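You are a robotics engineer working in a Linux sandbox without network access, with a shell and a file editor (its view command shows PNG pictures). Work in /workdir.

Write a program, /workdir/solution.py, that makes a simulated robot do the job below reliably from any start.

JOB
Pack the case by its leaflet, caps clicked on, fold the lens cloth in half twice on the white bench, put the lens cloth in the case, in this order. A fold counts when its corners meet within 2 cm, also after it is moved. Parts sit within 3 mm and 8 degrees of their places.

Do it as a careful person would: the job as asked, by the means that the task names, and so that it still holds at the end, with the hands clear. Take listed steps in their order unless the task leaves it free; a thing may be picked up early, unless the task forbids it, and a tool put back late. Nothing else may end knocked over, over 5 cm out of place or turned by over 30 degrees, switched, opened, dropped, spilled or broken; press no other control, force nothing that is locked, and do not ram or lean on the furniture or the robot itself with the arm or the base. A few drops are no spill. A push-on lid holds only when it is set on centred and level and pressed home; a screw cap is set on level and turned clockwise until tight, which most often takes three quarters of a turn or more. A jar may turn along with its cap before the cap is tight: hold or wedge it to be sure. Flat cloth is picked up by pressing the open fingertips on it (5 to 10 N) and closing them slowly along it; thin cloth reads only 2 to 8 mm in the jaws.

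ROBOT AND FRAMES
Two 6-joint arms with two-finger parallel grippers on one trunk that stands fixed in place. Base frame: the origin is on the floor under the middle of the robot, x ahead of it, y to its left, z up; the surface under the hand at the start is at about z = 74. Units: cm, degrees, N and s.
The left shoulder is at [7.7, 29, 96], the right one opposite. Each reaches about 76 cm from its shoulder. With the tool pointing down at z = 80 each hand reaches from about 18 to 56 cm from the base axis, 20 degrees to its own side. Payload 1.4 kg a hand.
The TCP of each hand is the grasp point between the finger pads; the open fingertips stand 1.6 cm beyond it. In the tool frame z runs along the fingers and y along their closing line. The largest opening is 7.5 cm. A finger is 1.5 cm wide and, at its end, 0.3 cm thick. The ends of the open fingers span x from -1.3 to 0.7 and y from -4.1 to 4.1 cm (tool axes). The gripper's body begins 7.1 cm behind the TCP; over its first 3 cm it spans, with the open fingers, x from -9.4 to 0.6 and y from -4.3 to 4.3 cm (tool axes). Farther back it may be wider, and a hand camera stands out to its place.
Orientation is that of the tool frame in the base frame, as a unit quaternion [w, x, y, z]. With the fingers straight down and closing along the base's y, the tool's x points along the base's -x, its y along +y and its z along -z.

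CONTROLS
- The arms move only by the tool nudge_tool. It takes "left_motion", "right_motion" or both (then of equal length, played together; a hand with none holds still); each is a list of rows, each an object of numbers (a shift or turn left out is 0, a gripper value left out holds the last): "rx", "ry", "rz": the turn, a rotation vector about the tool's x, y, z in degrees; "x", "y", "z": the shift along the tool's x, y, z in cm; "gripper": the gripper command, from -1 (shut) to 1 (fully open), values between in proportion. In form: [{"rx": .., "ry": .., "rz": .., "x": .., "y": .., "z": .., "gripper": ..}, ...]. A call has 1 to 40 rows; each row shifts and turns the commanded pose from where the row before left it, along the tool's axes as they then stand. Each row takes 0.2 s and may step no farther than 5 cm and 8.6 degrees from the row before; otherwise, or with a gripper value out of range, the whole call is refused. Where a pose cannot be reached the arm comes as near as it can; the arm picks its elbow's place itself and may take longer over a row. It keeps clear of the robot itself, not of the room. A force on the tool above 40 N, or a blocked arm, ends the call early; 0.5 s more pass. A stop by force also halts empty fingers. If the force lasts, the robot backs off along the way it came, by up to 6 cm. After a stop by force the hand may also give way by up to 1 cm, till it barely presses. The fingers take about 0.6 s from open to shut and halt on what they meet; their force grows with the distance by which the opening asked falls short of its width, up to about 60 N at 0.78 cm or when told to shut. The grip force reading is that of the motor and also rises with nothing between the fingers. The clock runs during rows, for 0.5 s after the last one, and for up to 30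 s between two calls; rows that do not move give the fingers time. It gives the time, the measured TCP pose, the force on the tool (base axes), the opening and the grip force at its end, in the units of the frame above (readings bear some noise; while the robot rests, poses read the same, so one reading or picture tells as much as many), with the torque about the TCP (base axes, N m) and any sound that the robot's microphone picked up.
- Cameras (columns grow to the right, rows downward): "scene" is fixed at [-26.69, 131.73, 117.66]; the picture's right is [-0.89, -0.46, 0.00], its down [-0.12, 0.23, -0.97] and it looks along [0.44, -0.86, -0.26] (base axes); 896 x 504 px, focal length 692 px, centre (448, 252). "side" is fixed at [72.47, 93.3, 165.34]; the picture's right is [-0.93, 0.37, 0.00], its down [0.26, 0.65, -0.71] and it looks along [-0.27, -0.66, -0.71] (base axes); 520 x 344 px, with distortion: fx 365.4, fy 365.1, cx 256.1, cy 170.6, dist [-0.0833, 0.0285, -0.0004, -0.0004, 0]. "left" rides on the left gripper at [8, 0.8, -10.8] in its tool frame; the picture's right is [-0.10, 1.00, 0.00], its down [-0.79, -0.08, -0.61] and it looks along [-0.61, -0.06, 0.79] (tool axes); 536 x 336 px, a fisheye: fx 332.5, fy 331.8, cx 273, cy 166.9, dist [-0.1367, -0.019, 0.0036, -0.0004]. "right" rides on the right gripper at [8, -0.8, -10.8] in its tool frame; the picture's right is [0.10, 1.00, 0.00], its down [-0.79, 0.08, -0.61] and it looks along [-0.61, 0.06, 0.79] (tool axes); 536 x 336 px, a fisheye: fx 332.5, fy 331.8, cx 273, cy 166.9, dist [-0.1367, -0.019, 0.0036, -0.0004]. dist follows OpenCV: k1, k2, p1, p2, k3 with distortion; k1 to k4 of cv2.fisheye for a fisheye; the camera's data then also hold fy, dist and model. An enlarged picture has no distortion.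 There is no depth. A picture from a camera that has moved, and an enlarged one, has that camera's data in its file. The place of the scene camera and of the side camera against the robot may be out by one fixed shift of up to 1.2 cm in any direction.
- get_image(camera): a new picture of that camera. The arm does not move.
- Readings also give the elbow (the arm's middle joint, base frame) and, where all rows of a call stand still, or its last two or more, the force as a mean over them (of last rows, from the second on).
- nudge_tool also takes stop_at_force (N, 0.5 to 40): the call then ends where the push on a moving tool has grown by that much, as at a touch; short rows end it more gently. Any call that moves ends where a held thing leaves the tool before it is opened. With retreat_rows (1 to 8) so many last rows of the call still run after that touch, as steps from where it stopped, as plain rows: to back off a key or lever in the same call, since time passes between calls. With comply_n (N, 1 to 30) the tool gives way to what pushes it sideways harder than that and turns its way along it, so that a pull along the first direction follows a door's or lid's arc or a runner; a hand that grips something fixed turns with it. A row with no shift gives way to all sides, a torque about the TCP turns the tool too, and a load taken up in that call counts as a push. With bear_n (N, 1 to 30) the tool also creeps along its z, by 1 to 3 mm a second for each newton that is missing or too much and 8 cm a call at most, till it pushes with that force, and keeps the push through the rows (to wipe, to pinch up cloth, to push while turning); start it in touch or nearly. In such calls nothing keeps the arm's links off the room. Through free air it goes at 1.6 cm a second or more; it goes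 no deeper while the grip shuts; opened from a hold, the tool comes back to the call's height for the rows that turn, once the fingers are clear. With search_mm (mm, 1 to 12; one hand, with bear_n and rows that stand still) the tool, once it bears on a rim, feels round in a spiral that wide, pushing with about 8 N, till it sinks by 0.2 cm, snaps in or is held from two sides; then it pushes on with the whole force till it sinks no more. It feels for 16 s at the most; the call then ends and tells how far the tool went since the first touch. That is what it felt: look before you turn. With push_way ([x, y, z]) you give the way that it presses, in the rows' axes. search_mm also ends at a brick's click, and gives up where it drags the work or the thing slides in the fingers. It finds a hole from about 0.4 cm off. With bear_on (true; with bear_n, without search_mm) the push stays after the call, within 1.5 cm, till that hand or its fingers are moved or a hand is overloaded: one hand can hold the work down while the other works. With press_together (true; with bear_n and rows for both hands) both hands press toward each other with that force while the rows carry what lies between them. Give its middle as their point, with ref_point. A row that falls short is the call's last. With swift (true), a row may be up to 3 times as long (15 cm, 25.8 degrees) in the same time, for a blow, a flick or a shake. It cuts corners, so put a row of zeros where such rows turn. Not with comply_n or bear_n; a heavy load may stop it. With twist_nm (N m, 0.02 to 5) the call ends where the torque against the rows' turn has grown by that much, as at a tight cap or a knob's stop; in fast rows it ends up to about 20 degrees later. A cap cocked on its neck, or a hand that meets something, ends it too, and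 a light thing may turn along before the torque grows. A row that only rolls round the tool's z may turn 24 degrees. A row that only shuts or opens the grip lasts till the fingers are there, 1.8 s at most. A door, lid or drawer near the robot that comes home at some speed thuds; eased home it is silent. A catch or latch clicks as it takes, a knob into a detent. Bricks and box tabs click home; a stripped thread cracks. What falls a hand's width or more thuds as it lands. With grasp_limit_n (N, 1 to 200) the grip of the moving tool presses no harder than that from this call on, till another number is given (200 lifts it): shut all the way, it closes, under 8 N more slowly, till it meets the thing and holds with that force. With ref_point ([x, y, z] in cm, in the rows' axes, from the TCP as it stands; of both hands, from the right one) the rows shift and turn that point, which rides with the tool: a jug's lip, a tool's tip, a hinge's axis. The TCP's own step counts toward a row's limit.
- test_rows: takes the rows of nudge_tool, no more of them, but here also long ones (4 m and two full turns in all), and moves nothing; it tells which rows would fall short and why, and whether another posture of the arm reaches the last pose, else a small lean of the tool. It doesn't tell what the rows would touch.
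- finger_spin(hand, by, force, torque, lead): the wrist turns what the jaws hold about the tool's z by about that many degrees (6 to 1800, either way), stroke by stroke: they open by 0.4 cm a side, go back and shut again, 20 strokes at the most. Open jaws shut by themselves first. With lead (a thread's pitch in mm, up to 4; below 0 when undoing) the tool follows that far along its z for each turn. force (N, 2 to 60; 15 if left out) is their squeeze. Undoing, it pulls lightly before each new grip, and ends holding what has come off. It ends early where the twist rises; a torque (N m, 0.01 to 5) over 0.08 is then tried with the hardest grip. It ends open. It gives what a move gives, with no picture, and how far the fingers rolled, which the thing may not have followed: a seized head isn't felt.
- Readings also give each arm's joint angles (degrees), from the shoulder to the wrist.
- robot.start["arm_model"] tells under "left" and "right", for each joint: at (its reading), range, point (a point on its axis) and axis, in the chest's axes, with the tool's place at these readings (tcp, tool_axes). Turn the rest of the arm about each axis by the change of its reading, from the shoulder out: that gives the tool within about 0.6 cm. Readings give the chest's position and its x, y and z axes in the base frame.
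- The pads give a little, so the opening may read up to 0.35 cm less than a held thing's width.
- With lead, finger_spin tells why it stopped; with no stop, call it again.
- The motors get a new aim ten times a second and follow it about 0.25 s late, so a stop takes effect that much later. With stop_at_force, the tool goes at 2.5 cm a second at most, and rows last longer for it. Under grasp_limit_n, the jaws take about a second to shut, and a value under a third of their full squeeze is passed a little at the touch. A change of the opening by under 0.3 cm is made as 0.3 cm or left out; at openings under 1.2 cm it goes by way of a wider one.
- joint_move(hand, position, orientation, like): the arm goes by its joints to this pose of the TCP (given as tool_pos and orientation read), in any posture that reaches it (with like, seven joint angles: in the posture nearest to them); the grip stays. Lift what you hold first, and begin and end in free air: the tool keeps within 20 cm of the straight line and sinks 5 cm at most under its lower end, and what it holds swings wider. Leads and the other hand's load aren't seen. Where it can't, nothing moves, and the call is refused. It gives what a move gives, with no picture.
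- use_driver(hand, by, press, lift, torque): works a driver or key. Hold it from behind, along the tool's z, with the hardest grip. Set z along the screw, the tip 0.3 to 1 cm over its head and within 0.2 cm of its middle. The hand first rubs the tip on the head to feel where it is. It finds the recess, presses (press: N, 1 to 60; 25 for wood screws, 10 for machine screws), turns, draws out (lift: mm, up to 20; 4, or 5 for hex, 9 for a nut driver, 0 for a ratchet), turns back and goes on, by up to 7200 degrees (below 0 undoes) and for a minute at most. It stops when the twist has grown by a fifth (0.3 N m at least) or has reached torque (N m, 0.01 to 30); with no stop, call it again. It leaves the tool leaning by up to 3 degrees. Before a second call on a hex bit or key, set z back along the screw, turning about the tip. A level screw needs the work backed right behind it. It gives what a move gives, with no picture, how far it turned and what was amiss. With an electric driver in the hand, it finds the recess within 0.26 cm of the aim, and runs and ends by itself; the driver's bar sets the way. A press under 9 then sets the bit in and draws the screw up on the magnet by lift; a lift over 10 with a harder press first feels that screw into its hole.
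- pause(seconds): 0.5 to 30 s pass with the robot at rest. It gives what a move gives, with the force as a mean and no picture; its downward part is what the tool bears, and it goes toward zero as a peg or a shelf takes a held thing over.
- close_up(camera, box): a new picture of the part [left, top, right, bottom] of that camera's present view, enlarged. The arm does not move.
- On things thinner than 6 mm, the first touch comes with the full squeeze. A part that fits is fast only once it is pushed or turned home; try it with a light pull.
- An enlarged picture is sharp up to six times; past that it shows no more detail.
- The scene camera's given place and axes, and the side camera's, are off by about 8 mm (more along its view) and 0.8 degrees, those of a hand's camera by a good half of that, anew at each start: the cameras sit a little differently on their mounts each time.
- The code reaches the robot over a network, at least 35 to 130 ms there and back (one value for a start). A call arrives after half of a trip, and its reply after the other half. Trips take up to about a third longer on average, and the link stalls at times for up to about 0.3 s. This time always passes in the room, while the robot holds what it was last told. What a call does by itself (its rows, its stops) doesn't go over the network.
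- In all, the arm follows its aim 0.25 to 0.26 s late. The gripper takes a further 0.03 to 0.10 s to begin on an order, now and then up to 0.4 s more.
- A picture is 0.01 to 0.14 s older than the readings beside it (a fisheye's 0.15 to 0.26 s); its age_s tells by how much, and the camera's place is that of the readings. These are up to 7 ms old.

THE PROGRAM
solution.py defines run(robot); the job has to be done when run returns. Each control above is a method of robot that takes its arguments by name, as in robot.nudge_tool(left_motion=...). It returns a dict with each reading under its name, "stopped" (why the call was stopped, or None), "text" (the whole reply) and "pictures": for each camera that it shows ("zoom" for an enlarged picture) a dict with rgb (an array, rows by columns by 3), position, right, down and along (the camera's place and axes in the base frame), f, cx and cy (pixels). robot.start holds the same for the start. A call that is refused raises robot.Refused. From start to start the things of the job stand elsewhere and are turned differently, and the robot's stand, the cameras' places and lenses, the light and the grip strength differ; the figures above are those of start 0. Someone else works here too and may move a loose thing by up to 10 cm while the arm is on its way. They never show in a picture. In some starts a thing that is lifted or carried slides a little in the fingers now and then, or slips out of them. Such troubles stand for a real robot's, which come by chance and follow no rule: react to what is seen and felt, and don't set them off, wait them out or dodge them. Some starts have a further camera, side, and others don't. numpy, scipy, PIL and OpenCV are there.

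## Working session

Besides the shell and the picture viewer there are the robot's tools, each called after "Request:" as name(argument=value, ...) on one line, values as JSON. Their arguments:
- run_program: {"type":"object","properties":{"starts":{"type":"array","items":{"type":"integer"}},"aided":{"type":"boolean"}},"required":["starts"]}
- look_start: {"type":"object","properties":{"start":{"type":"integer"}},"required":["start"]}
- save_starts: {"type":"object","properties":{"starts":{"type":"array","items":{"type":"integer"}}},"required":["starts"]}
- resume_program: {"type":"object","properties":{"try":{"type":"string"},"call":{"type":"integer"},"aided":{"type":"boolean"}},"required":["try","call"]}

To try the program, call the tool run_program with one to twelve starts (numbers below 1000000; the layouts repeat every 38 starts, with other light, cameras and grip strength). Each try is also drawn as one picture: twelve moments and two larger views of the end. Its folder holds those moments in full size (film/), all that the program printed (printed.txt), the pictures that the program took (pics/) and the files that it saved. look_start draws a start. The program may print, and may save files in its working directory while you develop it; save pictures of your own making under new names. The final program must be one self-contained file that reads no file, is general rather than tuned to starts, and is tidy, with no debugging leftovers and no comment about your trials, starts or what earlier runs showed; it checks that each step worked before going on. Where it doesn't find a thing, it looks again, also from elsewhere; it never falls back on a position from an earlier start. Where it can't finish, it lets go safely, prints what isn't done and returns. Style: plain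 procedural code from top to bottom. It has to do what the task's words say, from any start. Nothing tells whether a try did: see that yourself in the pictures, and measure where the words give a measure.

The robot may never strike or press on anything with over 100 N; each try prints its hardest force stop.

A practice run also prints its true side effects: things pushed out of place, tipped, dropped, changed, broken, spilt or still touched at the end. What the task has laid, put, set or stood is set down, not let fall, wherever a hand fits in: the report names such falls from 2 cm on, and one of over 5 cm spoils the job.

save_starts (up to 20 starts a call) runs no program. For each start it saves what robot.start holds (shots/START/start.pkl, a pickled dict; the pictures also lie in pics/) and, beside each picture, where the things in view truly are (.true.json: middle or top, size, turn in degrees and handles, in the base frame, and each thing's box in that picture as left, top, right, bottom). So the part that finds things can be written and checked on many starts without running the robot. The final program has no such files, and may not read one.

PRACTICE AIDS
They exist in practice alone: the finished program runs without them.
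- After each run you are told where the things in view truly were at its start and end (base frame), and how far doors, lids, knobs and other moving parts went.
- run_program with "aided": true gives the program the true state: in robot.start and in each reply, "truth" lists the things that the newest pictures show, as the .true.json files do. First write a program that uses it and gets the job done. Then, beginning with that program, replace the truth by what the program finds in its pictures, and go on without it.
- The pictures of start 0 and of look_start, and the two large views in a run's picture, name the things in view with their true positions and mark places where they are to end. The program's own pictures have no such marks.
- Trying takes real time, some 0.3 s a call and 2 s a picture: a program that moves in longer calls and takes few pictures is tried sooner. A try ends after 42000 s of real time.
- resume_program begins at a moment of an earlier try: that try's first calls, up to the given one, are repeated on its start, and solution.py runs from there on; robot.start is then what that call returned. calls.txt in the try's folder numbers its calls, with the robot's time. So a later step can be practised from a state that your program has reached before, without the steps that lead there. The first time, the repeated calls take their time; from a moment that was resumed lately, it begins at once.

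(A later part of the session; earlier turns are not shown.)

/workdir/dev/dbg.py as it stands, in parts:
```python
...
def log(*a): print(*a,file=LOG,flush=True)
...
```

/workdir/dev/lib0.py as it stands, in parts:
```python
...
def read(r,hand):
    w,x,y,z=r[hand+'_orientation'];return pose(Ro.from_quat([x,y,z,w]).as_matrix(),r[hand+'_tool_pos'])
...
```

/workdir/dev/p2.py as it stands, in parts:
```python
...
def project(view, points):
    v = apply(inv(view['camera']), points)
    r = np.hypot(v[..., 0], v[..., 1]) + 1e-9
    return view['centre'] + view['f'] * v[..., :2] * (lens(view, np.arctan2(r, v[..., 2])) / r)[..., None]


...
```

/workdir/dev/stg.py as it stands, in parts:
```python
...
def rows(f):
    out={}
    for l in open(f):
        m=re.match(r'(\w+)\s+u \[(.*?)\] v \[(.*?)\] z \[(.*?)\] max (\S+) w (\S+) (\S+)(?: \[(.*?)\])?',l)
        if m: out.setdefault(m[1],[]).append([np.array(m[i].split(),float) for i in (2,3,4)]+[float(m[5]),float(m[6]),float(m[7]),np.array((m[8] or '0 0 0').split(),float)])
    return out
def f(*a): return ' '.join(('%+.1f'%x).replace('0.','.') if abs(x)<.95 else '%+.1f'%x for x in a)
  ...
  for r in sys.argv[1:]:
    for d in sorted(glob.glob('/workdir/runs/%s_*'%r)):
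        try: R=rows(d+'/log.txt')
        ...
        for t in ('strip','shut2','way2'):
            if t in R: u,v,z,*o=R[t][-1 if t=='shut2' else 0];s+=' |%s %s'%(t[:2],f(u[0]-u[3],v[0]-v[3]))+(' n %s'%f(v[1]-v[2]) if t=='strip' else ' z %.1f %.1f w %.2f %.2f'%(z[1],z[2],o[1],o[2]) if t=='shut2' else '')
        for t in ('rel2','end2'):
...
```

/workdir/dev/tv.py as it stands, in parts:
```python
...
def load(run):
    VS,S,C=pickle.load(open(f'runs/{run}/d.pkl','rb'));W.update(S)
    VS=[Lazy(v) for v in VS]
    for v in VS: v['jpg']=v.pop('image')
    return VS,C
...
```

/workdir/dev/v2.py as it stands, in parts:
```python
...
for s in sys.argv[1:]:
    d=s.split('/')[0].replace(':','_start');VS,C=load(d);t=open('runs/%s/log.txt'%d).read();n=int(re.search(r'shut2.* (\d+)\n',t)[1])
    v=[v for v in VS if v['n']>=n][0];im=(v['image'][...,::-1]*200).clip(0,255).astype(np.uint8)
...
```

```bash
cd /workdir; for s in 2016 2031 2033 2045; do echo == $s; grep -E '^(strip|landed2|shut2|lifted2|way2|laid2|stroked2|borne2|nipped2|opened2|rel2|nipped|dragged|left) ' runs/096_start$s/log.txt | cut -c1-150; done
```

```text
== 2016
strip   u [28.4  0.4  0.  28.1] v [ 0.2 -0.2  0.  -0.4] z [0.2 0.2 0.1 0.1] max 28.4 w 7.49 7.49 [ 3.8 -6.9 17.2] 496
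landed2 u [28.4  0.4  0.  28.1] v [ 0.2 -0.2  0.  -0.4] z [0.2 0.2 0.1 0.1] max 28.4 w 4.69 4.69 [ 1.2 -0.5  0. ] 510
shut2   u [27.9  2.9  2.9 27.7] v [ 0.1 -0.4 -0.  -0.6] z [0.2 0.4 0.2 0.1] max 25.0 w 0.24 0.24 [ 2.8 -0.7  0. ] 516
lifted2 u [27.9  3.8  3.8 27.7] v [ 0.1 -0.5 -0.1 -0.6] z [0.2 4.6 4.4 0.1] max 24.5 w 0.24 0.24 [ 3.8 -0.7  4.1] 518
way2    u [14.8 -0.5 -0.5 14.5] v [ 1.2 -0.6 -0.2  0.5] z [ 0.2 10.8 10.6  0.1] max 18.7 w 0.24 0.24 [-0.4 -0.8 10.2] 520
laid2   u [15.1 11.8 11.8 14.5] v [ 1.3 -0.2  0.2  0.5] z [0.2 1.3 1.1 0.1] max 3.8 w 0.24 0.24 [11.8 -0.2  0.8] 535
stroked2 u [15.1 15.7 15.4 14.7] v [2.  0.4 0.5 1.2] z [0.1 0.5 0.5 0. ] max 1.7 w 3.43 3.36 [15.9 -0.   0.2] 537
stroked2 u [15.  15.2 14.8 14.6] v [2.2 0.7 1.  1.3] z [0.2 1.3 0.9 0.1] max 1.8 w 3.43 3.36 [15.8 -0.   2.4] 538
borne2  u [15.  15.7 15.  14.6] v [2.2 0.7 1.1 1.3] z [0.1 0.2 0.2 0. ] max 1.6 w 3.43 3.36 [12.   0.1  0.1] 542
nipped2 u [14.6 15.  13.8 14.3] v [2.2 0.8 1.1 1.4] z [0.1 1.1 0.2 0. ] max 1.7 w 1.85 3.36 [12.   0.1  0.1] 543
opened2 u [15.  15.7 14.7 14.6] v [2.2 0.7 1.  1.3] z [0.1 0.6 0.3 0. ] max 1.7 w 3.36 3.36 [11.9 -0.   0.2] 545
rel2    u [15.  15.4 14.9 14.6] v [2.2 0.8 1.1 1.3] z [0.2 1.1 0.8 0.1] max 1.7 w 3.36 3.36 [12.2 -0.1  7. ] 546
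nipped  u [ 0.3  0.5  0.  -0.3] v [ 0.9 -0.4  0.   0.3] z [0.2 1.2 0.8 0.1] max 1.7 w 0.21 7.49 [-11.  -10.9  -0.1] 566
dragged u [ 0.2  0.6  0.  -0.4] v [ 1.3 -0.4  0.   0.7] z [0.2 1.1 0.8 0.1] max 2.0 w 0.21 7.49 [-10.7 -10.4   1.9] 567
dragged u [ 0.3  0.6  0.  -0.4] v [ 1.2 -0.5  0.   0.7] z [0.2 1.1 0.8 0.1] max 1.9 w 0.21 7.49 [-10.9 -10.6   1.4] 568
dragged u [ 0.4  0.5  0.  -0.3] v [ 1.2 -0.5  0.   0.6] z [0.2 1.1 0.8 0.1] max 1.9 w 0.21 7.49 [-10.   -9.8   1.4] 569
dragged u [ 0.4  0.6  0.  -0.3] v [ 1.3 -0.4  0.   0.7] z [0.2 1.1 0.8 0.1] max 2.0 w 0.21 7.49 [-10.7 -10.5   1.6] 570
dragged u [ 0.4  0.6  0.  -0.3] v [ 1.3 -0.4  0.   0.7] z [0.2 1.1 0.8 0.1] max 2.0 w 0.21 7.49 [-10.9 -10.6   1.5] 571
dragged u [ 0.4  0.5  0.  -0.3] v [ 1.1 -0.5  0.   0.7] z [0.2 1.1 0.8 0.1] max 1.8 w 0.21 7.49 [-11.  -10.8   1.8] 572
left    u [ 0.5  0.6  0.  -0.2] v [ 1.2 -0.4  0.   0.6] z [0.2 1.1 0.8 0.1] max 1.9 w 4.55 7.49 [-10.8 -10.7   6.9] 575
nipped  u [ 0.4  0.6  0.  -0.4] v [ 1.1 -0.6  0.   0.6] z [0.2 1.1 0.8 0.1] max 1.9 w 7.46 0.21 [-10.8 -10.7  -0.2] 590
dragged u [ 0.3  0.6  0.  -0.3] v [ 1.3 -0.4  0.   0.8] z [0.2 1.1 0.8 0.1] max 1.9 w 7.46 0.21 [-10.6 -10.3   1.4] 591
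dragged u [ 0.4  0.5  0.  -0.3] v [ 1.3 -0.5  0.   0.7] z [0.2 1.1 0.8 0.1] max 2.0 w 7.46 0.21 [-10.6 -10.4   1.4] 592
dragged u [ 0.4  0.5  0.  -0.2] v [ 1.3 -0.5  0.   0.8] z [0.2 1.1 0.8 0.1] max 2.0 w 7.46 0.21 [-10.4 -10.1   1.3] 593
dragged u [ 0.5  0.6  0.  -0.1] v [ 1.2 -0.5  0.   0.7] z [0.2 1.1 0.8 0.1] max 1.9 w 7.46 0.21 [-10.1 -10.    1.6] 594
dragged u [ 0.5  0.5  0.  -0.1] v [ 1.1 -0.6  0.   0.7] z [0.2 1.1 0.8 0.1] max 1.9 w 7.46 0.21 [-9.8 -9.7  3.4] 595
dragged u [ 0.5  0.6  0.  -0.1] v [ 1.2 -0.5  0.   0.7] z [0.2 1.1 0.8 0.1] max 1.9 w 7.46 0.21 [-10.4 -10.3   3.6] 596
dragged u [-0.2  0.2  0.  -0.1] v [ 1.3 -0.8  0.   1. ] z [2.6 2.7 2.1 1.5] max 2.2 w 7.46 0.21 [-10.6 -10.2   3.6] 597
dragged u [ 0.4  0.7  0.  -0.2] v [ 1.5 -0.6  0.   1.1] z [0.7 1.6 1.3 0.6] max 2.3 w 7.46 0.21 [-10.8 -10.5   3.5] 598
left    u [ 0.4  0.7  0.  -0.1] v [ 1.6 -0.5  0.   1.1] z [0.7 1.6 1.3 0.6] max 2.3 w 7.46 4.55 [-10.3 -10.1   7. ] 601
== 2031
strip   u [28.4  0.2  0.  28.2] v [ 0.5 -0.1  0.  -0.5] z [0.2 0.2 0.1 0.1] max 28.4 w 7.5 7.5 [ 17.2 -12.6  16.3] 597
landed2 u [28.4  0.2  0.  28.2] v [ 0.5 -0.1  0.  -0.5] z [0.2 0.2 0.1 0.1] max 28.4 w 4.69 4.69 [ 0.4 -0.3 -0.1] 611
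shut2   u [27.7  2.9  2.9 27.7] v [ 0.6 -0.3 -0.3 -0.4] z [0.2 0.2 0.1 0.1] max 24.9 w 0.19 0.27 [ 1.8 -0.6 -0. ] 617
lifted2 u [27.7  3.8  3.9 27.7] v [ 0.6 -0.4 -0.4 -0.4] z [0.2 4.5 4.4 0.1] max 24.3 w 0.17 0.27 [ 2.9 -0.7  4.1] 619
way2    u [14.2 -0.5 -0.5 14.1] v [ 1.5 -0.3 -0.3  0.5] z [ 0.2 10.8 10.6  0.1] max 18.3 w 0.17 0.27 [-1.3 -0.7 10.1] 621
laid2   u [14.5 11.1 11.2 14.1] v [ 1.5 -0.1 -0.1  0.5] z [0.2 1.2 1.  0.1] max 3.8 w 0.17 0.27 [10.2 -0.5  0.9] 633
stroked2 u [14.2 15.3 14.5 14. ] v [2.8 1.2 1.2 1.6] z [0.2 0.3 0.4 0.1] max 1.9 w 3.44 3.38 [14.5 -0.6  0.1] 635
stroked2 u [14.1 14.8 14.1 14. ] v [2.8 1.4 1.3 1.7] z [0.2 1.2 1.3 0.1] max 1.9 w 3.44 3.38 [14.6 -0.6  2.6] 636
borne2  u [14.1 15.2 14.5 14. ] v [2.8 1.3 1.4 1.6] z [0.2 0.5 0.6 0.1] max 1.9 w 3.44 3.38 [11.  -0.4  0.1] 640
nipped2 u [13.9 14.8 13.4 13.8] v [2.8 1.4 1.5 1.5] z [0.5 0.4 0.3 0. ] max 1.7 w 1.94 3.38 [11.  -0.4  0. ] 641
opened2 u [14.2 15.4 14.6 14. ] v [2.8 1.4 1.4 1.6] z [0.2 0.4 0.4 0.1] max 1.8 w 3.44 3.38 [11.2 -0.5  0.2] 643
rel2    u [14.1 15.  14.3 14. ] v [2.9 1.5 1.6 1.7] z [0.2 1.2 1.  0.1] max 1.9 w 3.44 3.38 [11.1 -0.5  7.2] 644
nipped  u [ 0.4  0.9  0.  -0.2] v [ 1.3 -0.2  0.   0.5] z [0.2 1.2 1.2 0.1] max 1.9 w 0.23 7.47 [-11.4 -11.3  -0.1] 658
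dragged u [ 0.5  1.   0.  -0.1] v [ 1.2 -0.2  0.   0.4] z [0.2 1.2 1.1 0.1] max 1.9 w 0.23 7.47 [-11.2 -11.2   1.9] 659
dragged u [ 0.4  0.9  0.  -0.1] v [ 1.4 -0.2  0.   0.4] z [0.2 1.2 1.1 0.1] max 1.9 w 0.23 7.47 [-11.4 -11.3   1.7] 661
dragged u [ 0.4  1.   0.  -0.1] v [ 1.2 -0.3  0.   0.4] z [0.2 1.2 1.1 0.1] max 1.9 w 0.23 7.47 [-11.3 -11.3   1.6] 662
dragged u [ 0.4  0.9  0.  -0.1] v [ 1.3 -0.3  0.   0.4] z [0.2 1.2 1.1 0.1] max 2.0 w 0.23 7.47 [-11.3 -11.3   1.7] 664
dragged u [ 0.5  0.9  0.  -0.1] v [ 1.3 -0.2  0.   0.4] z [0.2 1.2 1.1 0.1] max 1.9 w 0.23 7.47 [-11.4 -11.3   1.9] 665
dragged u [ 0.3  0.8  0.  -0.3] v [ 1.3 -0.3  0.   0.4] z [0.2 1.2 1.1 0.1] max 1.9 w 0.23 7.47 [-11.5 -11.3   2.1] 666
left    u [ 0.5  0.9  0.  -0.2] v [ 1.3 -0.4  0.   0.4] z [0.2 1.2 1.1 0.1] max 2.0 w 4.54 7.47 [-11.6 -11.5   7.8] 669
nipped  u [ 0.6  1.1  0.  -0.1] v [ 1.3 -0.2  0.   0.5] z [0.2 1.2 1.1 0.1] max 1.9 w 7.45 0.23 [-11.2 -11.2  -0.3] 689
dragged u [0.7 1.1 0.  0.1] v [ 1.3 -0.2  0.   0.5] z [0.2 1.2 1.1 0.1] max 1.9 w 7.45 0.23 [-10.8 -10.9   1.4] 690
dragged u [ 0.6  1.2  0.  -0. ] v [ 1.4 -0.2  0.   0.6] z [0.2 1.2 1.1 0.1] max 1.9 w 7.45 0.23 [-10.8 -10.8   1.4] 691
dragged u [0.7 1.1 0.  0.1] v [ 1.2 -0.3  0.   0.5] z [0.2 1.2 1.1 0.1] max 1.9 w 7.45 0.23 [-10.2 -10.3   1.4] 692
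dragged u [0.7 1.1 0.  0. ] v [ 1.2 -0.3  0.   0.4] z [0.2 1.2 1.1 0.1] max 1.9 w 7.45 0.23 [ -9.9 -10.    1.5] 693
dragged u [0.7 1.  0.  0. ] v [ 1.2 -0.4  0.   0.4] z [0.2 1.1 1.  0.1] max 1.8 w 7.45 0.23 [-9.1 -9.3  3.4] 694
dragged u [0.9 1.3 0.  0.2] v [ 1.3 -0.3  0.   0.6] z [0.2 1.2 1.1 0.1] max 2.0 w 7.45 0.23 [ -9.9 -10.1   3.3] 695
dragged u [0.6 0.9 0.  0.4] v [ 1.2 -0.5  0.   1.1] z [2.4 2.7 1.7 0.7] max 2.6 w 7.45 0.23 [-10.1 -10.1   3.2] 696
dragged u [1.3 1.6 0.  0.4] v [ 1.5 -0.3  0.   1.1] z [0.7 1.7 1.6 0.6] max 2.2 w 7.45 0.23 [ -9.9 -10.2   3.2] 697
left    u [1.4 1.5 0.  0.4] v [ 1.4 -0.3  0.   0.9] z [0.7 1.7 1.6 0.6] max 2.2 w 7.45 4.58 [-10.  -10.3   6.4] 700
== 2033
strip   u [28.  -0.1  0.  28.1] v [ 0.2 -0.2  0.  -0.4] z [0.2 0.1 0.1 0.1] max 28.2 w 7.5 7.47 [ 26.2 -17.7  16.9] 466
landed2 u [28.  -0.1  0.  28.1] v [ 0.2 -0.2  0.  -0.4] z [0.2 0.1 0.1 0.1] max 28.2 w 4.67 4.67 [ 0.6  0.  -0.2] 482
shut2   u [27.5  2.2  2.3 27.6] v [ 0.5 -0.9 -0.1 -0.1] z [0.2 0.2 0.1 0.1] max 25.4 w 0.3 0.25 [ 1.7 -0.2 -0.2] 488
lifted2 u [27.5  3.1  3.1 27.6] v [ 0.5 -1.  -0.2 -0.1] z [0.2 4.4 4.2 0.1] max 24.9 w 0.3 0.25 [ 2.6 -0.3  3.9] 490
way2    u [13.  -1.2 -1.1 13.2] v [ 3.3 -1.2 -0.5  2.6] z [ 0.2 11.2 11.   0.1] max 18.5 w 0.3 0.25 [-1.3 -0.5 10.5] 492
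laid2   u [13.2  9.7  9.7 13.2] v [3.4 1.8 2.6 2.6] z [0.2 1.3 1.1 0.1] max 4.0 w 0.3 0.25 [9.1 2.4 0.8] 504
stroked2 u [12.7 13.1 12.3 12.8] v [4.2 3.4 3.8 3.4] z [0.1 0.3 0.4 0. ] max 0.9 w 3.38 3.4 [13.4  2.3 -0.1] 506
stroked2 u [12.6 12.8 11.8 12.8] v [4.3 3.3 3.8 3.5] z [0.2 1.3 1.4 0.1] max 1.6 w 3.38 3.4 [13.5  2.3  2.5] 507
borne2  u [12.7 12.9 11.2 12.8] v [4.3 2.4 2.8 3.5] z [0.2 0.1 1.5 0. ] max 2.5 w 3.38 3.4 [ 9.7  2.4 -0.2] 511
nipped2 u [11.7 12.  10.7 12.2] v [4.2 2.4 2.4 3.5] z [0.2 0.1 2.5 0. ] max 3.1 w 1.85 3.4 [ 9.6  2.5 -0.3] 512
opened2 u [12.7 12.9 11.  12.8] v [4.3 2.4 2.7 3.4] z [0.2 0.2 1.8 0. ] max 2.8 w 3.35 3.4 [ 9.7  2.3 -0.2] 514
rel2    u [12.6 12.6 11.2 12.8] v [4.3 2.5 2.7 3.5] z [0.2 1.  1.6 0.1] max 2.6 w 3.38 3.4 [10.   2.3  7.1] 515
nipped  u [2.9 2.  0.  2.6] v [ 0.6 -0.9  0.  -0.2] z [0.2 1.  1.8 0.1] max 3.4 w 7.5 0.38 [ -9.3 -11.3   0.2] 533
dragged u [3.  2.1 0.  2.7] v [ 0.7 -0.9  0.  -0. ] z [0.2 0.9 1.8 0.1] max 3.4 w 7.5 0.38 [ -9.3 -11.3   1.4] 534
dragged u [3.  2.2 0.  2.6] v [ 0.6 -0.9  0.  -0.1] z [0.2 0.9 1.8 0.1] max 3.4 w 7.5 0.38 [ -9.5 -11.6   1.5] 535
dragged u [3.  2.1 0.  2.6] v [ 0.5 -0.9  0.  -0.2] z [0.2 0.9 1.7 0.1] max 3.4 w 7.5 0.35 [ -9.3 -11.4   1.4] 536
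dragged u [3.1 2.2 0.  2.7] v [ 0.6 -0.9  0.  -0.2] z [0.2 0.9 1.7 0.1] max 3.5 w 7.5 0.35 [ -9.4 -11.5   1.6] 537
dragged u [3.  2.2 0.  2.8] v [ 0.6 -0.9  0.  -0.1] z [0.2 0.9 1.7 0.1] max 3.4 w 7.5 0.35 [ -9.3 -11.4   1.6] 538
dragged u [3.  2.2 0.  2.7] v [ 0.6 -0.9  0.  -0.2] z [0.2 0.9 1.8 0.1] max 3.5 w 7.5 0.35 [ -9.4 -11.5   1.4] 539
left    u [2.8 1.9 0.  2.5] v [ 0.9 -0.7  0.   0.1] z [0.2 0.9 1.6 0.1] max 3.3 w 7.5 4.55 [ -9.3 -11.    6.7] 542
nipped  u [2.9 1.8 0.  2.5] v [ 0.5 -0.9  0.  -0.2] z [0.2 0.9 1.6 0.1] max 3.3 w 7.5 0.17 [ -9.6 -11.6  -0.2] 561
dragged u [2.8 1.8 0.  2.5] v [ 0.6 -0.9  0.  -0.1] z [0.2 0.9 1.6 0.1] max 3.2 w 7.5 0.17 [ -9.6 -11.4   1.4] 562
dragged u [2.8 1.8 0.  2.5] v [ 0.6 -0.9  0.  -0.1] z [0.2 0.9 1.6 0.1] max 3.2 w 7.5 0.17 [ -9.6 -11.5   1.4] 563
dragged u [2.8 1.7 0.  2.4] v [ 0.4 -1.1  0.  -0.3] z [0.2 0.9 1.6 0.1] max 3.1 w 7.5 0.17 [ -9.4 -11.3   1.6] 564
dragged u [2.7 1.5 0.  2.3] v [ 0.3 -1.1  0.  -0.4] z [0.2 0.9 1.6 0.1] max 3.0 w 7.5 0.17 [ -9.1 -11.    1.5] 565
dragged u [2.6 1.6 0.  2.2] v [ 0.6 -1.   0.  -0.3] z [0.2 0.9 1.6 0.1] max 3.0 w 7.5 0.17 [ -8.8 -10.6   3.6] 566
dragged u [2.1 1.2 0.  1.6] v [ 0.3 -1.   0.  -0.6] z [0.2 0.8 1.4 0.1] max 2.4 w 7.5 0.17 [ -9.8 -11.3   3.5] 567
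dragged u [1.6 1.  0.  1.4] v [ 0.4 -0.8  0.  -0.2] z [2.2 1.7 2.1 0.7] max 2.0 w 7.5 0.17 [-10.  -11.1   3.6] 568
dragged u [2.1 1.1 0.  1.4] v [ 0.7 -0.8  0.  -0.1] z [0.8 1.5 2.  0.6] max 2.5 w 7.5 0.17 [ -9.9 -11.1   3.8] 569
left    u [2.3 1.2 0.  1.6] v [ 0.7 -0.8  0.  -0.1] z [0.8 1.5 2.1 0.6] max 2.8 w 7.5 4.6 [ -9.6 -10.9   7.4] 572
== 2045
strip   u [28.8  0.7  0.  28.2] v [-0.1 -0.2  0.  -0. ] z [0.2 0.2 0.1 0.1] max 28.8 w 7.46 7.49 [ 5.7  2.1 16.2] 562
landed2 u [28.8  0.7  0.  28.2] v [-0.1 -0.2  0.  -0. ] z [0.2 0.2 0.1 0.1] max 28.8 w 4.65 4.67 [ 1.2  0.5 -0.5] 577
shut2   u [28.2  2.7  2.7 27.6] v [ 0.1 -0.6 -0.5  0. ] z [0.2 0.2 0.1 0.1] max 25.5 w 0.19 0.26 [ 2.7  0.2 -0.5] 583
lifted2 u [28.   3.3  3.3 27.5] v [ 0.  -0.6 -0.5  0. ] z [0.2 3.9 3.8 0.1] max 25.0 w 0.19 0.26 [3.4 0.2 3.4] 585
way2    u [14.2 -0.9 -0.8 13.6] v [ 1.8 -0.8 -0.7  1.5] z [ 0.2 10.7 10.5  0.1] max 18.6 w 0.19 0.26 [-0.7  0.1 10.1] 587
laid2   u [14.5 11.1 11.2 13.6] v [2.  0.7 0.9 1.5] z [0.2 1.2 1.1 0.1] max 3.8 w 0.19 0.26 [11.   1.5  0.6] 597
stroked2 u [14.6 15.3 14.3 13.6] v [2.  1.1 1.3 1.6] z [0.  0.7 0.1 0. ] max 1.8 w 3.41 3.43 [15.4  1.4 -0.3] 599
stroked2 u [14.6 14.8 13.8 13.6] v [2.  1.1 1.4 1.6] z [0.2 1.4 1.3 0.1] max 1.8 w 3.41 3.43 [15.   1.5  2. ] 600
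borne2  u [14.6 15.3 14.2 13.6] v [2.  1.1 1.4 1.6] z [0.  0.2 0.1 0. ] max 1.7 w 3.41 3.43 [11.8  1.7 -0.4] 604
nipped2 u [14.6 15.2 13.8 13.8] v [1.9 0.9 1.3 1.4] z [0.1 1.  0.2 0. ] max 1.8 w 1.94 3.43 [11.9  1.3 -0.2] 606
opened2 u [14.8 15.4 14.4 13.8] v [1.9 0.9 1.1 1.5] z [0.1 0.9 0.2 0. ] max 1.8 w 3.44 3.43 [11.9  1.3 -0.2] 608
rel2    u [14.8 15.3 14.2 13.8] v [2.  1.  1.3 1.5] z [0.2 1.1 0.6 0.1] max 1.8 w 3.44 3.43 [11.8  1.5  6.7] 609
nipped  u [ 1.   1.2  0.  -0.2] v [ 0.5 -0.4  0.   0.1] z [0.1 1.6 1.5 0.1] max 2.1 w 7.44 0.49 [-10.1 -10.5   0.4] 629
dragged u [ 1.   1.3  0.  -0.3] v [ 0.5 -0.5  0.   0.1] z [0.1 1.3 1.5 0.1] max 2.1 w 7.44 0.45 [-10.  -10.5   1.8] 630
dragged u [ 1.   1.3  0.  -0.3] v [ 0.5 -0.5  0.   0.1] z [0.1 1.2 1.4 0.1] max 2.0 w 7.44 0.45 [-10.  -10.5   1.8] 631
dragged u [ 1.   1.3  0.  -0.3] v [ 0.4 -0.5  0.   0.2] z [0.1 1.2 1.4 0.1] max 2.1 w 7.44 0.45 [-10.1 -10.6   1.5] 632
dragged u [ 0.9  1.3  0.  -0.4] v [ 0.5 -0.5  0.   0.1] z [0.1 1.3 1.4 0.1] max 2.2 w 7.44 0.45 [-10.2 -10.7   1.4] 633
dragged u [ 1.   1.4  0.  -0.3] v [ 0.4 -0.4  0.   0.1] z [0.1 1.3 1.4 0.1] max 2.2 w 7.44 0.45 [-10.1 -10.6   1.2] 634
left    u [ 0.9  1.3  0.  -0.3] v [ 0.4 -0.4  0.   0. ] z [0.1 1.1 1.4 0.1] max 1.9 w 7.44 4.55 [ -9.9 -10.4   6.9] 637
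nipped  u [ 1.1  1.4  0.  -0.1] v [ 0.4 -0.4  0.   0.2] z [0.1 1.2 1.4 0.1] max 2.0 w 7.44 0.19 [-10.3 -10.8  -0.1] 654
dragged u [ 1.   1.4  0.  -0.2] v [ 0.5 -0.3  0.   0.2] z [0.1 1.2 1.4 0.1] max 2.0 w 7.44 0.19 [-10.3 -10.8   1.4] 655
dragged u [ 1.1  1.3  0.  -0.3] v [ 0.5 -0.4  0.   0.1] z [0.1 1.2 1.4 0.1] max 2.0 w 7.44 0.19 [-10.7 -11.1   0.9] 656
dragged u [ 1.1  1.5  0.  -0.1] v [ 0.5 -0.4  0.   0.1] z [0.1 1.2 1.4 0.1] max 2.0 w 7.44 0.19 [-10.7 -11.2   0.6] 657
dragged u [ 1.1  1.5  0.  -0.1] v [ 0.4 -0.5  0.   0.1] z [0.1 1.1 1.4 0.1] max 1.9 w 7.44 0.19 [-10.3 -11.    0.6] 658
dragged u [ 1.2  1.5  0.  -0.1] v [ 0.4 -0.5  0.   0.2] z [0.1 1.1 1.4 0.1] max 2.0 w 7.44 0.19 [-10.4 -11.    0.7] 659
dragged u [ 1.   1.4  0.  -0.2] v [ 0.4 -0.5  0.   0.1] z [0.1 1.1 1.3 0.1] max 2.0 w 7.44 0.19 [-10.3 -10.8   3.2] 660
dragged u [ 0.7  1.3  0.  -0.5] v [ 0.3 -0.7  0.   0.1] z [0.1 0.9 0.7 0.1] max 2.1 w 7.44 0.19 [-10.9 -11.3   3.3] 661
dragged u [ 1.   0.8  0.  -0.1] v [-0.1 -0.7  0.   0.1] z [2.3 2.8 2.1 1.2] max 2.0 w 7.44 0.19 [-10.7 -11.2   3.4] 662
dragged u [ 1.1  1.   0.  -0.2] v [ 0.3 -0.4  0.   0. ] z [0.6 2.1 1.8 0.6] max 2.0 w 7.44 0.19 [-10.9 -11.4   2.8] 663
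left    u [ 1.1  1.2  0.  -0.2] v [ 0.3 -0.3  0.   0. ] z [0.6 1.7 1.7 0.6] max 1.8 w 7.44 4.62 [-11.1 -11.7   6.9] 666
```

```bash
cd /workdir/dev; cat > pv.py <<'E'
from stg import *
for r in sys.argv[1:]:
    for d in sorted(glob.glob('/workdir/runs/%s_*'%r)):
        try: R=rows(d+'/log.txt');R['rel2'];R['strip'];R['stroked2']
        except Exception: continue
        s=d.split('/')[-1].replace('_start',':')
        u,v,z,*o=R['strip'][0];s+=' g %s'%f(v[0]-v[3],v[1]-v[2])
        u,v,z,*o=R['shut2'][-1];s+=' w %.2f %.2f'%(o[1],o[2])
        for t,k in (('laid2',0),('stroked2',1),('rel2',0)):
            try: u,v,z,m,_,_,tip=R[t][k]
            except Exception: continue
            s+=' |P %s'%f((u[1]+u[2]-u[0]-u[3])/2,(v[1]+v[2]-v[0]-v[3])/2)
            if t=='laid2': b=np.array([u[0]+u[3],v[0]+v[3]])/2
            else: s+=' 12 %s z %.1f %.1f =%.1f'%(f(u[1]-u[2]),z[1],z[2],m)
            if t=='stroked2': s+=' B %s'%f(*(np.array([u[0]+u[3],v[0]+v[3]])/2-b))
        print(s)
E
python3 pv.py 089 090 091 092 094 095 096 097
```

```text
091:1075 g +.5 +.0 w 0.25 0.29 |P -3.3 -.3 |P -.1 -.1 12 +1.1 z 1.1 1.4 =1.7 B +.1 +.2 |P +.1 +.0 12 +.8 z 1.1 1.0 =1.5
091:1094 g -.1 -.3 w 0.28 0.25 |P -3.4 -.6 |P -.2 -.4 12 +.8 z 1.1 1.3 =1.4 B -.1 +.5 |P -.2 -.6 12 +.7 z 0.8 0.8 =1.2
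091:1106 g +.8 -.2 w 0.25 0.28 |P -3.2 -.6 |P +.4 -.6 12 +.7 z 1.2 1.3 =1.6 B +.0 +.1 |P +.5 -.5 12 +.6 z 1.1 1.1 =1.5
091:1107 g +.1 -.3 w 0.23 0.26 |P -3.2 -1.2 |P +.0 -1.2 12 +.3 z 1.1 1.4 =1.9 B -.1 +.1 |P +.3 -1.1 12 +.2 z 1.0 1.1 =1.7
091:1113 g +.9 -.0 w 0.27 0.36 |P -3.5 -.6 |P -.5 -.3 12 +.7 z 1.1 1.3 =1.7 B +.0 +.3 |P -.2 -.2 12 +.6 z 1.1 1.0 =1.3
091:1125 g +.4 +.0 w 0.23 0.23 |P -2.8 -.8 |P +1.8 -1.1 12 +1.6 z 0.2 1.6 =3.4 B +.0 +.1 |P +1.7 -.2 12 +1.6 z 0.3 1.5 =3.2
091:1132 g +.2 -.3 w 0.27 0.49 |P -3.3 -1.0 |P -.5 -.4 12 +.7 z 1.1 1.6 =1.8 B +.2 +.4 |P -1.0 -1.6 12 +.3 z 1.1 0.8 =2.4
091:1144 g +.5 -.1 w 0.27 0.27 |P -3.5 -.5 |P -.5 +.1 12 +1.1 z 1.1 1.6 =2.0 B +.1 +.1 |P -.2 +.2 12 +.7 z 1.1 1.0 =1.6
091:1145 g +.9 -.4 w 0.26 0.27 |P -3.4 -.7 |P -.4 -.7 12 +1.2 z 1.1 1.3 =2.0 B +.0 +.3 |P -.6 -.6 12 +1.7 z 1.1 1.5 =2.4
091:1151 g +.7 -.1 w 0.43 0.27 |P -3.7 -.6 |P -.7 -.7 12 +1.2 z 1.2 1.4 =2.4 B -.1 +.7 |P -.5 -.6 12 +.8 z 1.2 1.0 =1.9
092:1163 g -2.8 -.0 w 0.22 0.22 |P -2.5 +.7 |P +.3 +1.1 12 +.5 z 0.1 1.2 =3.2 B +.1 -.1 |P +.4 +.9 12 +.0 z 0.1 0.7 =3.1
092:1170 g -.3 -.3 w 0.88 0.41 |P -7.6 -5.2 |P -5.2 -5.0 12 +9.3 z 0.8 0.9 =15.4 B -.1 +.2 |P -4.3 -4.6 12 +8.0 z 0.5 0.4 =13.9
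092:1182 g +1.0 -.0 w 0.24 0.17 |P -3.4 +.6 |P +.8 +1.2 12 +1.2 z 1.1 1.6 =2.7 B +.0 +.0 |P +1.0 +1.2 12 +.7 z 1.1 1.3 =2.7
092:1183 g +.3 -.1 w 0.16 0.20 |P -3.2 -1.4 |P -1.0 -.1 12 +1.1 z 0.3 0.6 =2.1 B +.1 +.3 |P -1.0 -.2 12 +1.3 z 0.3 0.7 =2.3
092:1189 g +.2 +.0 w 0.24 0.27 |P -3.0 -.3 |P +.1 +.0 12 +.2 z 1.1 1.5 =1.5 B +.0 +.2 |P +.2 +.1 12 +.2 z 1.0 1.2 =1.2
092:1201 g +.3 +.4 w 0.17 0.25 |P -3.8 +.0 |P -2.1 +.8 12 +1.0 z 0.1 0.3 =3.2 B +.2 +1.0 |P -2.3 +1.1 12 +1.4 z 0.1 0.5 =3.8
092:1208 g -.2 -.4 w 0.29 0.25 |P -3.1 -.0 |P -.3 +.6 12 +1.2 z 1.2 1.5 =2.0 B -.1 +.5 |P +.2 +.7 12 +.7 z 1.0 1.1 =1.6
092:1220 g -1.4 +.1 w 0.20 0.48 |P -3.0 -.4 |P +.1 +.4 12 +.0 z 0.1 0.4 =1.6 B -.1 +.2 |P -.2 +.4 12 -.3 z 0.1 0.2 =1.6
092:1221 g -.1 -.2 w 0.18 0.26 |P -3.7 +.0 |P -1.4 +.5 12 +1.6 z 0.5 0.7 =3.0 B +.0 +.3 |P -1.5 +.5 12 +1.3 z 0.3 0.9 =3.0
092:1227 g +.4 +.6 w 0.23 0.23 |P -2.7 -.9 |P +.7 -.0 12 +.9 z 0.2 1.7 =2.1 B -.1 -.1 |P +.8 -.1 12 +.7 z 0.3 1.6 =1.9
092:1262 g -.2 +.0 w 0.62 0.52 |P -3.7 -.5 |P -.7 +1.1 12 +1.3 z 1.4 1.4 =2.3 B +.3 +.5 |P -.4 +1.1 12 +1.0 z 1.7 1.5 =2.3
092:1300 g +.2 -.2 w 0.85 0.25 |P -7.5 -5.5 |P -4.4 -5.0 12 +7.7 z 1.0 0.3 =13.8 B -.1 +.2 |P -4.2 -4.8 12 +7.9 z 0.7 0.3 =13.8
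094:1315 g +.7 -.1 w 0.27 0.27 |P -3.0 -.4 |P +.4 -.2 12 +.8 z 1.1 1.3 =1.5 B -.1 +.2 |P +.3 -.2 12 +.9 z 1.0 0.7 =1.4
094:1334 g +.9 -.1 w 0.25 0.47 |P -4.3 +.7 |P -2.0 +1.0 12 +1.0 z 1.5 1.4 =4.4 B +.0 +1.1 |P -1.7 +1.3 12 +1.1 z 1.5 1.1 =4.3
094:1335 g +.3 -.1 w 0.24 0.24 |P -3.4 -.6 |P +.2 -.2 12 +1.1 z 0.9 1.2 =1.3 B -.2 +.7 |P +.4 -.2 12 +.7 z 0.9 0.8 =1.3
094:1341 g +.5 -.1 w 0.35 0.26 |P -3.0 -.3 |P +.6 +.3 12 +1.0 z 1.1 1.4 =2.0 B +.0 +.1 |P +.9 +.4 12 +.6 z 1.0 1.1 =2.1
094:1360 g -.3 -.4 w 0.18 0.27 |P -4.8 +.7 |P -1.4 +1.4 12 +2.1 z 1.2 0.4 =4.5 B +.1 +.9 |P -1.5 +1.5 12 +2.5 z 1.2 0.3 =4.8
094:1372 g +.4 +.0 w 0.24 0.24 |P -3.3 -.2 |P -.2 +.2 12 +1.0 z 1.1 1.5 =1.6 B +.0 +.4 |P +.1 +.3 12 +.6 z 1.1 1.1 =1.4
094:1373 g +.2 +.0 w 0.26 0.26 |P -3.9 -.7 |P -.9 -.4 12 +1.5 z 1.3 1.7 =2.7 B -.4 +1.5 |P -.8 -.3 12 +1.2 z 1.2 1.1 =2.2
094:1379 g +.0 -.0 w 0.18 0.27 |P -3.3 -.2 |P +.0 +.5 12 +2.3 z 0.1 0.8 =2.5 B +.1 +.2 |P +.5 +.8 12 +1.6 z 0.2 0.8 =2.1
094:1398 g +.1 -.3 w 0.27 0.41 |P -3.0 -.1 |P +.1 +.3 12 +.9 z 1.1 1.4 =1.5 B -.1 +.2 |P +.3 +.5 12 +.8 z 1.0 1.0 =1.5
095:1410 g +.9 -.1 w 0.25 0.39 |P -3.4 -.6 |P +.0 -.3 12 +1.0 z 1.1 1.3 =1.5 B +.0 +.0 |P +.3 -.3 12 +1.0 z 1.1 1.0 =1.6
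095:1411 g +.3 -1.3 w 0.20 0.29 |P -3.3 -1.0 |P -.6 -.5 12 +.1 z 0.3 0.8 =1.3 B +.5 +.2 |P -.6 -.3 12 +.4 z 0.3 0.5 =1.2
095:1417 g +.9 -2.2 w 0.20 0.73 |P -3.5 -1.0 |P +.8 -.5 12 +3.0 z 0.9 1.3 =3.6 B -.1 +.4 |P +1.2 -.6 12 +2.3 z 0.9 0.8 =3.6
095:1429 g +.9 -.1 w 0.13 0.27 |P -3.5 -.2 |P -1.1 -.3 12 +.7 z 0.2 0.8 =1.8 B +.6 +1.3 |P -1.1 -.2 12 +.8 z 0.2 0.7 =1.8
095:1436 g -.9 -.2 w 0.83 0.26 |P -7.5 -5.4 |P -4.9 -5.4 12 +10.8 z 1.0 0.6 =15.6 B +.1 +.2 |P -3.7 -5.5 12 +9.8 z 0.6 0.5 =14.6
095:1448 g +.8 -.0 w 0.24 0.39 |P -3.2 -.1 |P -.3 +.2 12 +.8 z 1.1 1.3 =1.5 B +.1 +.4 |P -.1 +.2 12 +.9 z 1.1 0.9 =1.4
095:1452 g +.0 +.1 w 0.14 0.41 |P -3.5 -.2 |P +.0 -.5 12 +.1 z 0.8 1.1 =1.2 B -.1 -.1 |P +.1 -.5 12 +.2 z 0.9 1.1 =1.1
095:1455 g +.8 -.0 w 0.45 0.25 |P -3.2 +.1 |P -.3 +.3 12 +.6 z 1.1 1.3 =1.5 B -.1 +.6 |P -.1 +.3 12 +.4 z 1.1 1.4 =1.5
095:1474 g -.2 -.2 w 0.20 0.25 |P -3.2 -.5 |P -.2 -.2 12 +.7 z 1.1 1.1 =1.2 B -.1 +.5 |P +.3 -.0 12 +.5 z 0.7 0.5 =0.9
096:2016 g +.6 -.2 w 0.24 0.24 |P -3.0 -.9 |P +.2 -.9 12 +.4 z 1.3 0.9 =1.8 B +.0 +.8 |P +.4 -.8 12 +.5 z 1.1 0.8 =1.7
096:2021 g +.7 -3.2 w 0.16 0.25 |P -4.0 -2.0 |P +.6 -1.9 12 +2.1 z 0.1 1.4 =4.5 B +.0 +.0 |P +.9 -1.8 12 +1.9 z 0.1 0.8 =4.6
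096:2028 g -.3 -.3 w 0.19 0.24 |P -3.4 -.1 |P -.3 +.3 12 +.7 z 1.3 1.2 =1.6 B +.0 +.0 |P +.0 +.4 12 +.6 z 1.0 0.8 =1.1
096:2031 g +1.0 -.1 w 0.19 0.27 |P -3.2 -1.1 |P +.4 -.9 12 +.7 z 1.2 1.3 =1.9 B -.2 +1.2 |P +.6 -.7 12 +.7 z 1.2 1.0 =1.9
096:2033 g +.6 -.2 w 0.30 0.25 |P -3.5 -.8 |P -.4 -.4 12 +1.0 z 1.3 1.4 =1.6 B -.5 +.9 |P -.8 -1.3 12 +1.4 z 1.0 1.6 =2.6
096:2038 g +.6 -.0 w 0.27 0.26 |P -3.2 -.5 |P +.0 -.2 12 +.6 z 1.0 1.2 =1.2 B -.5 +1.3 |P +.2 -.2 12 +.5 z 1.0 1.2 =1.2
096:2040 g +.9 -.2 w 0.28 0.88 |P -3.0 -.1 |P -.9 +.7 12 +.6 z 1.6 2.0 =2.6 B +.1 -.2 |P -.4 +.9 12 +.6 z 1.4 1.7 =2.3
096:2041 g +.4 -2.1 w 0.15 0.65 |P -3.8 -5.6 |P -1.3 -5.9 12 -4.3 z 0.2 1.1 =11.8 B -.1 +.4 |P -1.0 -5.8 12 -4.9 z 0.2 0.6 =11.8
096:2045 g -.1 -.2 w 0.19 0.26 |P -2.9 -0.9 |P +.2 -.6 12 +1.0 z 1.4 1.3 =1.8 B +.0 +.1 |P +.4 -.6 12 +1.1 z 1.1 0.6 =1.8
097:2056 g +1.0 +.4 w 0.21 0.36 |P -3.1 -.6 |P -.0 -.9 12 +.3 z 1.3 1.4 =2.4 B -.2 +1.1 |P +.2 -1.0 12 +.0 z 1.2 1.1 =2.4
097:2063 g +.5 -.0 w 0.22 0.19 |P -3.3 -.5 |P -.5 -.1 12 +.1 z 1.6 1.4 =1.7 B -.2 +1.1 |P -.1 -.7 12 +.8 z 1.0 0.5 =1.4
097:2082 g -.1 -.3 w 0.29 0.38 |P -3.3 -.4 |P -.4 +.2 12 +.8 z 1.2 0.7 =1.2 B -.0 +.0 |P -.2 +.4 12 +.7 z 0.8 0.5 =0.9
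097:2094 g -2.5 -.1 w 0.23 0.30 |P -5.0 +.1 |P -1.9 +.3 12 +2.4 z 0.9 0.3 =4.8 B +1.2 +.3 |P -1.3 +1.1 12 +2.8 z 1.0 0.1 =4.7
097:2101 g +.5 +.1 w 0.24 0.28 |P -5.0 -.2 |P -.6 -.4 12 +4.0 z 0.8 0.7 =4.0 B +.1 +.8 |P -.5 -.3 12 +3.4 z 0.8 0.7 =3.5
097:2120 g +.3 -.5 w 0.09 0.58 |P -11.8 -4.2 |P -2.5 -.2 12 +1.1 z 0.3 1.4 =3.5 B +.1 -.1 |P -2.6 -.2 12 +1.1 z 0.3 1.4 =3.5
097:2158 g +.0 -.4 w 0.20 0.44 |P -3.0 -.3 |P +.3 +.3 12 +.7 z 1.1 1.2 =1.4 B -.0 +.2 |P +.4 +.2 12 +.7 z 1.0 1.0 =1.4
```

```bash
cd /workdir/dev; cat tv.py; cat cl.py; sed -n 1,110p p2.py
```

```text
"""rectified views: python3 dev/tv.py run cx,cy half n0:n1 [z]"""
import sys,os,pickle;os.chdir('/workdir')
exec(''.join(open(f'dev/p{i}.py').read() for i in range(1,9)))
note=lambda *a:None
np.set_printoptions(precision=2,suppress=True,linewidth=200)
class Lazy(dict):
    def __missing__(s,k):
        if k!='image': raise KeyError(k)
        s[k]=cv2.imdecode(s['jpg'],1).astype(np.float32)/np.float32(s['white']);return s[k]
def load(run):
    VS,S,C=pickle.load(open(f'runs/{run}/d.pkl','rb'));W.update(S)
    VS=[Lazy(v) for v in VS]
    for v in VS: v['jpg']=v.pop('image')
    return VS,C
def rect_view(v,c,half,z=74.2,s=10):
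    xs=c[0]+np.arange(half[0],-half[0],-1/s);ys=c[1]+np.arange(half[1],-half[1],-1/s);P=grid_points(xs,ys,z);px=project(v,P)
    im=(sample(v['image'],px)*in_picture(v,px)[:,None]).reshape(len(xs),len(ys),3);im=np.ascontiguousarray((im[...,::-1]*200).clip(0,255).astype(np.uint8))
    def at(p): return (int((c[1]+half[1]-p[1])*s),int((c[0]+half[0]-p[0])*s))
    for k in range(-40,80,5):
        cv2.line(im,at((k,c[1]+half[1])),at((k,c[1]+half[1]-.6)),(0,0,255));cv2.line(im,at((c[0]+half[0],k)),at((c[0]+half[0]-.6,k)),(0,0,255))
    cv2.drawMarker(im,at((v['tool']@TIP)[:2,3]),(255,0,0),0,10);cv2.putText(im,f"{v['hand']} {v['n']}",(4,22),0,.45,(0,0,255))
    return im
if __name__=='__main__':
    ims=[]
    for a in sys.argv[1:]:
        run,c,ns=a.split(':');VS,C=load(run);c=np.array(eval(c));n0,n1=eval(ns)
        for v in VS:
            if n0<=v['n']<=n1 and v['dist'] is not None: ims.append(rect_view(v,c,(18,12)));print(v['n'],v['hand'],v['camera'][:3,3],(v['tool']@TIP)[:3,3])
    cv2.imwrite('v/a.png',np.hstack(ims))
"""python3 cl.py run n0 n1: per-call tips, widths, corners"""
from tv import *
VS,C=load(sys.argv[1])
for i in range(int(sys.argv[2]),int(sys.argv[3])+1):
    c=C[i-1]
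    if not c: continue
    W['reply']=c
    print(i,c['time_s'],*['%s w%.2f f%s'%((tool_now(h)@TIP)[:3,3].round(1),c[h+'_width'],np.round(c[h+'_wrist_force']).astype(int)) for h in SIDE],'' if 'corners' not in c else (c['corners']-[0,0,74]).round(1).tolist(),c['stopped'] and 'STOP' or '')
# ---------------------------------------------------------------- pictures

def make_view(hand, picture):
    """A hand camera's picture in bench-white units, with its optics and the arms' state."""
    rgb, fisheye = picture['rgb'].astype(np.float32), picture.get('model') == 'fisheye'
    top = rgb.max(2)
    pale = (rgb.min(2) > .6 * top) & (top > 40)
    if fisheye and pale.any():
        W['whites'][hand].append(np.median(rgb[pale & (top >= np.percentile(top[pale], 60))], 0))
    white = np.median(W['whites'][hand] or [np.full(3, 160)], 0)
    axes = Rotation.from_matrix(np.array([picture['right'], picture['down'], picture['along']]).T).as_matrix()
    view = {'hand': hand, 'image': rgb / np.float32(white), 'white': white, 'q': read_joints(hand),
            'steer': steering(hand, read_joints(hand)), 'opening': opening(hand),
            'other hand': (tool_now(OTHER[hand]), opening(OTHER[hand])),
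            'given': inv(read_pose(hand)) @ pose(axes, picture['position']),
            'f': np.array([picture['f'], picture.get('fy', picture['f'])]),
            'centre': np.array([picture['cx'], picture['cy']]), 'dist': picture['dist'] if fisheye else None}
    place_view(view)
    return view


def place_view(view):
    """Sets the view's tool and camera pose by the present calibration."""
    view['tool'] = forward(view['hand'], view['q'] + joint_error(view['hand'], view['steer']))
    view['camera'] = view['tool'] @ W['mount'][view['hand']] @ view['given']


def lens(view, angle):
    if view['dist'] is None:
        return np.tan(np.minimum(angle, 1.45))
    k, t = view['dist'], np.minimum(angle, 1.2)
    t2 = t * t
    return t * (1 + t2 * (k[0] + t2 * (k[1] + t2 * (k[2] + t2 * k[3]))))


def project(view, points):
    v = apply(inv(view['camera']), points)
    r = np.hypot(v[..., 0], v[..., 1]) + 1e-9
    return view['centre'] + view['f'] * v[..., :2] * (lens(view, np.arctan2(r, v[..., 2])) / r)[..., None]


def rays(view, pixels):
    n = (pixels - view['centre']) / view['f']
    table = np.linspace(0, 1.2, 600)
    angle = np.interp(norm(n), lens(view, table), table)[..., None]
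    return np.concatenate([unit(n) * np.sin(angle), np.cos(angle)], -1) @ view['camera'][:3, :3].T


def in_picture(view, pixels):
    h, w = view['image'].shape[:2]
    ok = (pixels[..., 0] > 3) & (pixels[..., 0] < w - 4) & (pixels[..., 1] > 3) & (pixels[..., 1] < h - 4)
    return ok if view['dist'] is None else ok & (norm((pixels - view['centre']) / view['f']) < .83)


def sample(image, pixels):
    """The image's values at an array of pixels of any shape."""
    flat = pixels.reshape(-1, 2).astype(np.float32)
    grid = np.pad(flat, ((0, 1024 - len(flat) % 1024), (0, 0))).reshape(-1, 1024, 2)
    values = cv2.remap(image, grid[..., 0], grid[..., 1], cv2.INTER_LINEAR, borderMode=cv2.BORDER_REPLICATE)
    return values.reshape((-1,) + image.shape[2:])[:len(flat)].reshape(pixels.shape[:-1] + image.shape[2:])


def likeness(seen, colour, spread=.09):
    """How well seen colours match a colour, from 0 to 1, allowing for shade."""
    colour = np.asarray(colour, np.float32)
    shade = np.clip((seen * colour).sum(-1) / (colour * colour).sum(-1), .5, 1.25)[..., None]
    return np.exp(-.5 * ((seen / shade - colour) ** 2).sum(-1) / spread ** 2 / 2)


# ---------------------------------------------------------------- what the cameras should see

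def hit_convex(origin, directions, planes):
    """Distance along each ray to a convex body given by its planes (normal, offset)."""
    slope = directions @ planes[:, :3].T
    t = -(planes[:, :3] @ origin + planes[:, 3]) / np.where(abs(slope) < 1e-9, 1e-9, slope)
    enter, leave = np.where(slope < 0, t, 0).max(-1), np.where(slope >= 0, t, np.inf).min(-1)
    return np.where(enter < leave, enter, np.inf)


def box_planes(low, high):
    return np.c_[np.vstack([np.eye(3), -np.eye(3)]), np.r_[-np.array(high), low]]


def hit_case(origin, directions):
    """Distance to the case and the colour there, for rays in the case's frame."""
    t = hit_convex(origin, directions, box_planes([*-CASE_HALF, 0], [*CASE_HALF, CASE_RIM]))
    rim, divider, top, floor = (origin[:2] + directions[:, :2] * (z - origin[2]) / (directions[:, 2:] - 1e-9)
                                for z in (CASE_RIM, DIVIDER, FOAM_TOP, CASE_FLOOR))
    foam = ((abs(rim) < FOAM_MIDDLE + FOAM_HALF).all(1) & (divider[:, 1] > FOAM_MIDDLE[1] - FOAM_HALF[1])
            & (abs(top - FOAM_MIDDLE) < FOAM_HALF).all(1))
    colour = np.where(foam[:, None], COLOUR['foam'], COLOUR['blue'])
    level = np.where(foam, FOAM_TOP, np.nan)
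    for x, y, r in POCKET.values():
        inside = foam & (norm(top - [x, y]) < r)
        colour[inside & (norm(floor - [x, y]) < r)] = COLOUR['blue']
        level[inside] = CASE_FLOOR
    return np.where(np.isnan(level), t, (level - origin[2]) / (directions[:, 2] - 1e-9)), colour


def bands(name):
    """Each band of a round part as the line a * radius + b * height = c, with (a, b) pointing out."""
    step = unit(np.diff(SHAPE[name], axis=0))
    a, b = step[:, 0], -step[:, 1]
    return a, b, a * SHAPE[name][:-1, 1] + b * SHAPE[name][:-1, 0]


def band_colours(name):
    return np.array([COLOUR[p[2]] for p in PROFILE[name][1:]]) * (.6 + .4 * np.maximum(bands(name)[1], 0))[:, None]
```

```bash
cd /workdir/dev; cat > lv.py <<'E'
"""left views during the lay-down of fold 2 and the first view afterwards"""
from tv import *
import re
rows=[]
for d in sys.argv[1:]:
    VS,C=load(d);L=open('runs/%s/log.txt'%d).read()
    n0=int(re.search(r'^way2.* (\d+)$',L,re.M)[1]);n1=int(re.search(r'^laid2.* (\d+)$',L,re.M)[1])
    vs=[v for v in VS if n0<v['n']<=n1 and v['hand']=='left'][-1:]+[v for v in VS if v['n']>n1 and v['hand']=='left'][:1]
    ims=[]
    for v in vs:
        im=(v['image'][...,::-1]*200).clip(0,255).astype(np.uint8)
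        c=next(c['corners'] for c in C[v['n']-1::-1] if c and 'corners' in c)
        m=project(v,c.mean(0)).astype(int);h=(110,70) if v is vs[0] else (55,35)
        im=cv2.getRectSubPix(im,(2*h[0],2*h[1]),tuple(map(float,m)));im=cv2.resize(im,(440,280),interpolation=cv2.INTER_CUBIC)
        for k,p in enumerate(project(v,c)): cv2.putText(im,str(k),tuple(((p-m+h)*220/h[0]).astype(int)),0,.4,(0,0,255));cv2.circle(im,tuple(((p-m+h)*220/h[0]).astype(int)),1,(0,0,255))
        ims.append(im)
    rows.append(np.vstack(ims))
cv2.imwrite('v/a.png',np.hstack(rows))
E
python3 lv.py 096_start2016 096_start2031 096_start2045 096_start2028
```

```text
(no output)
```

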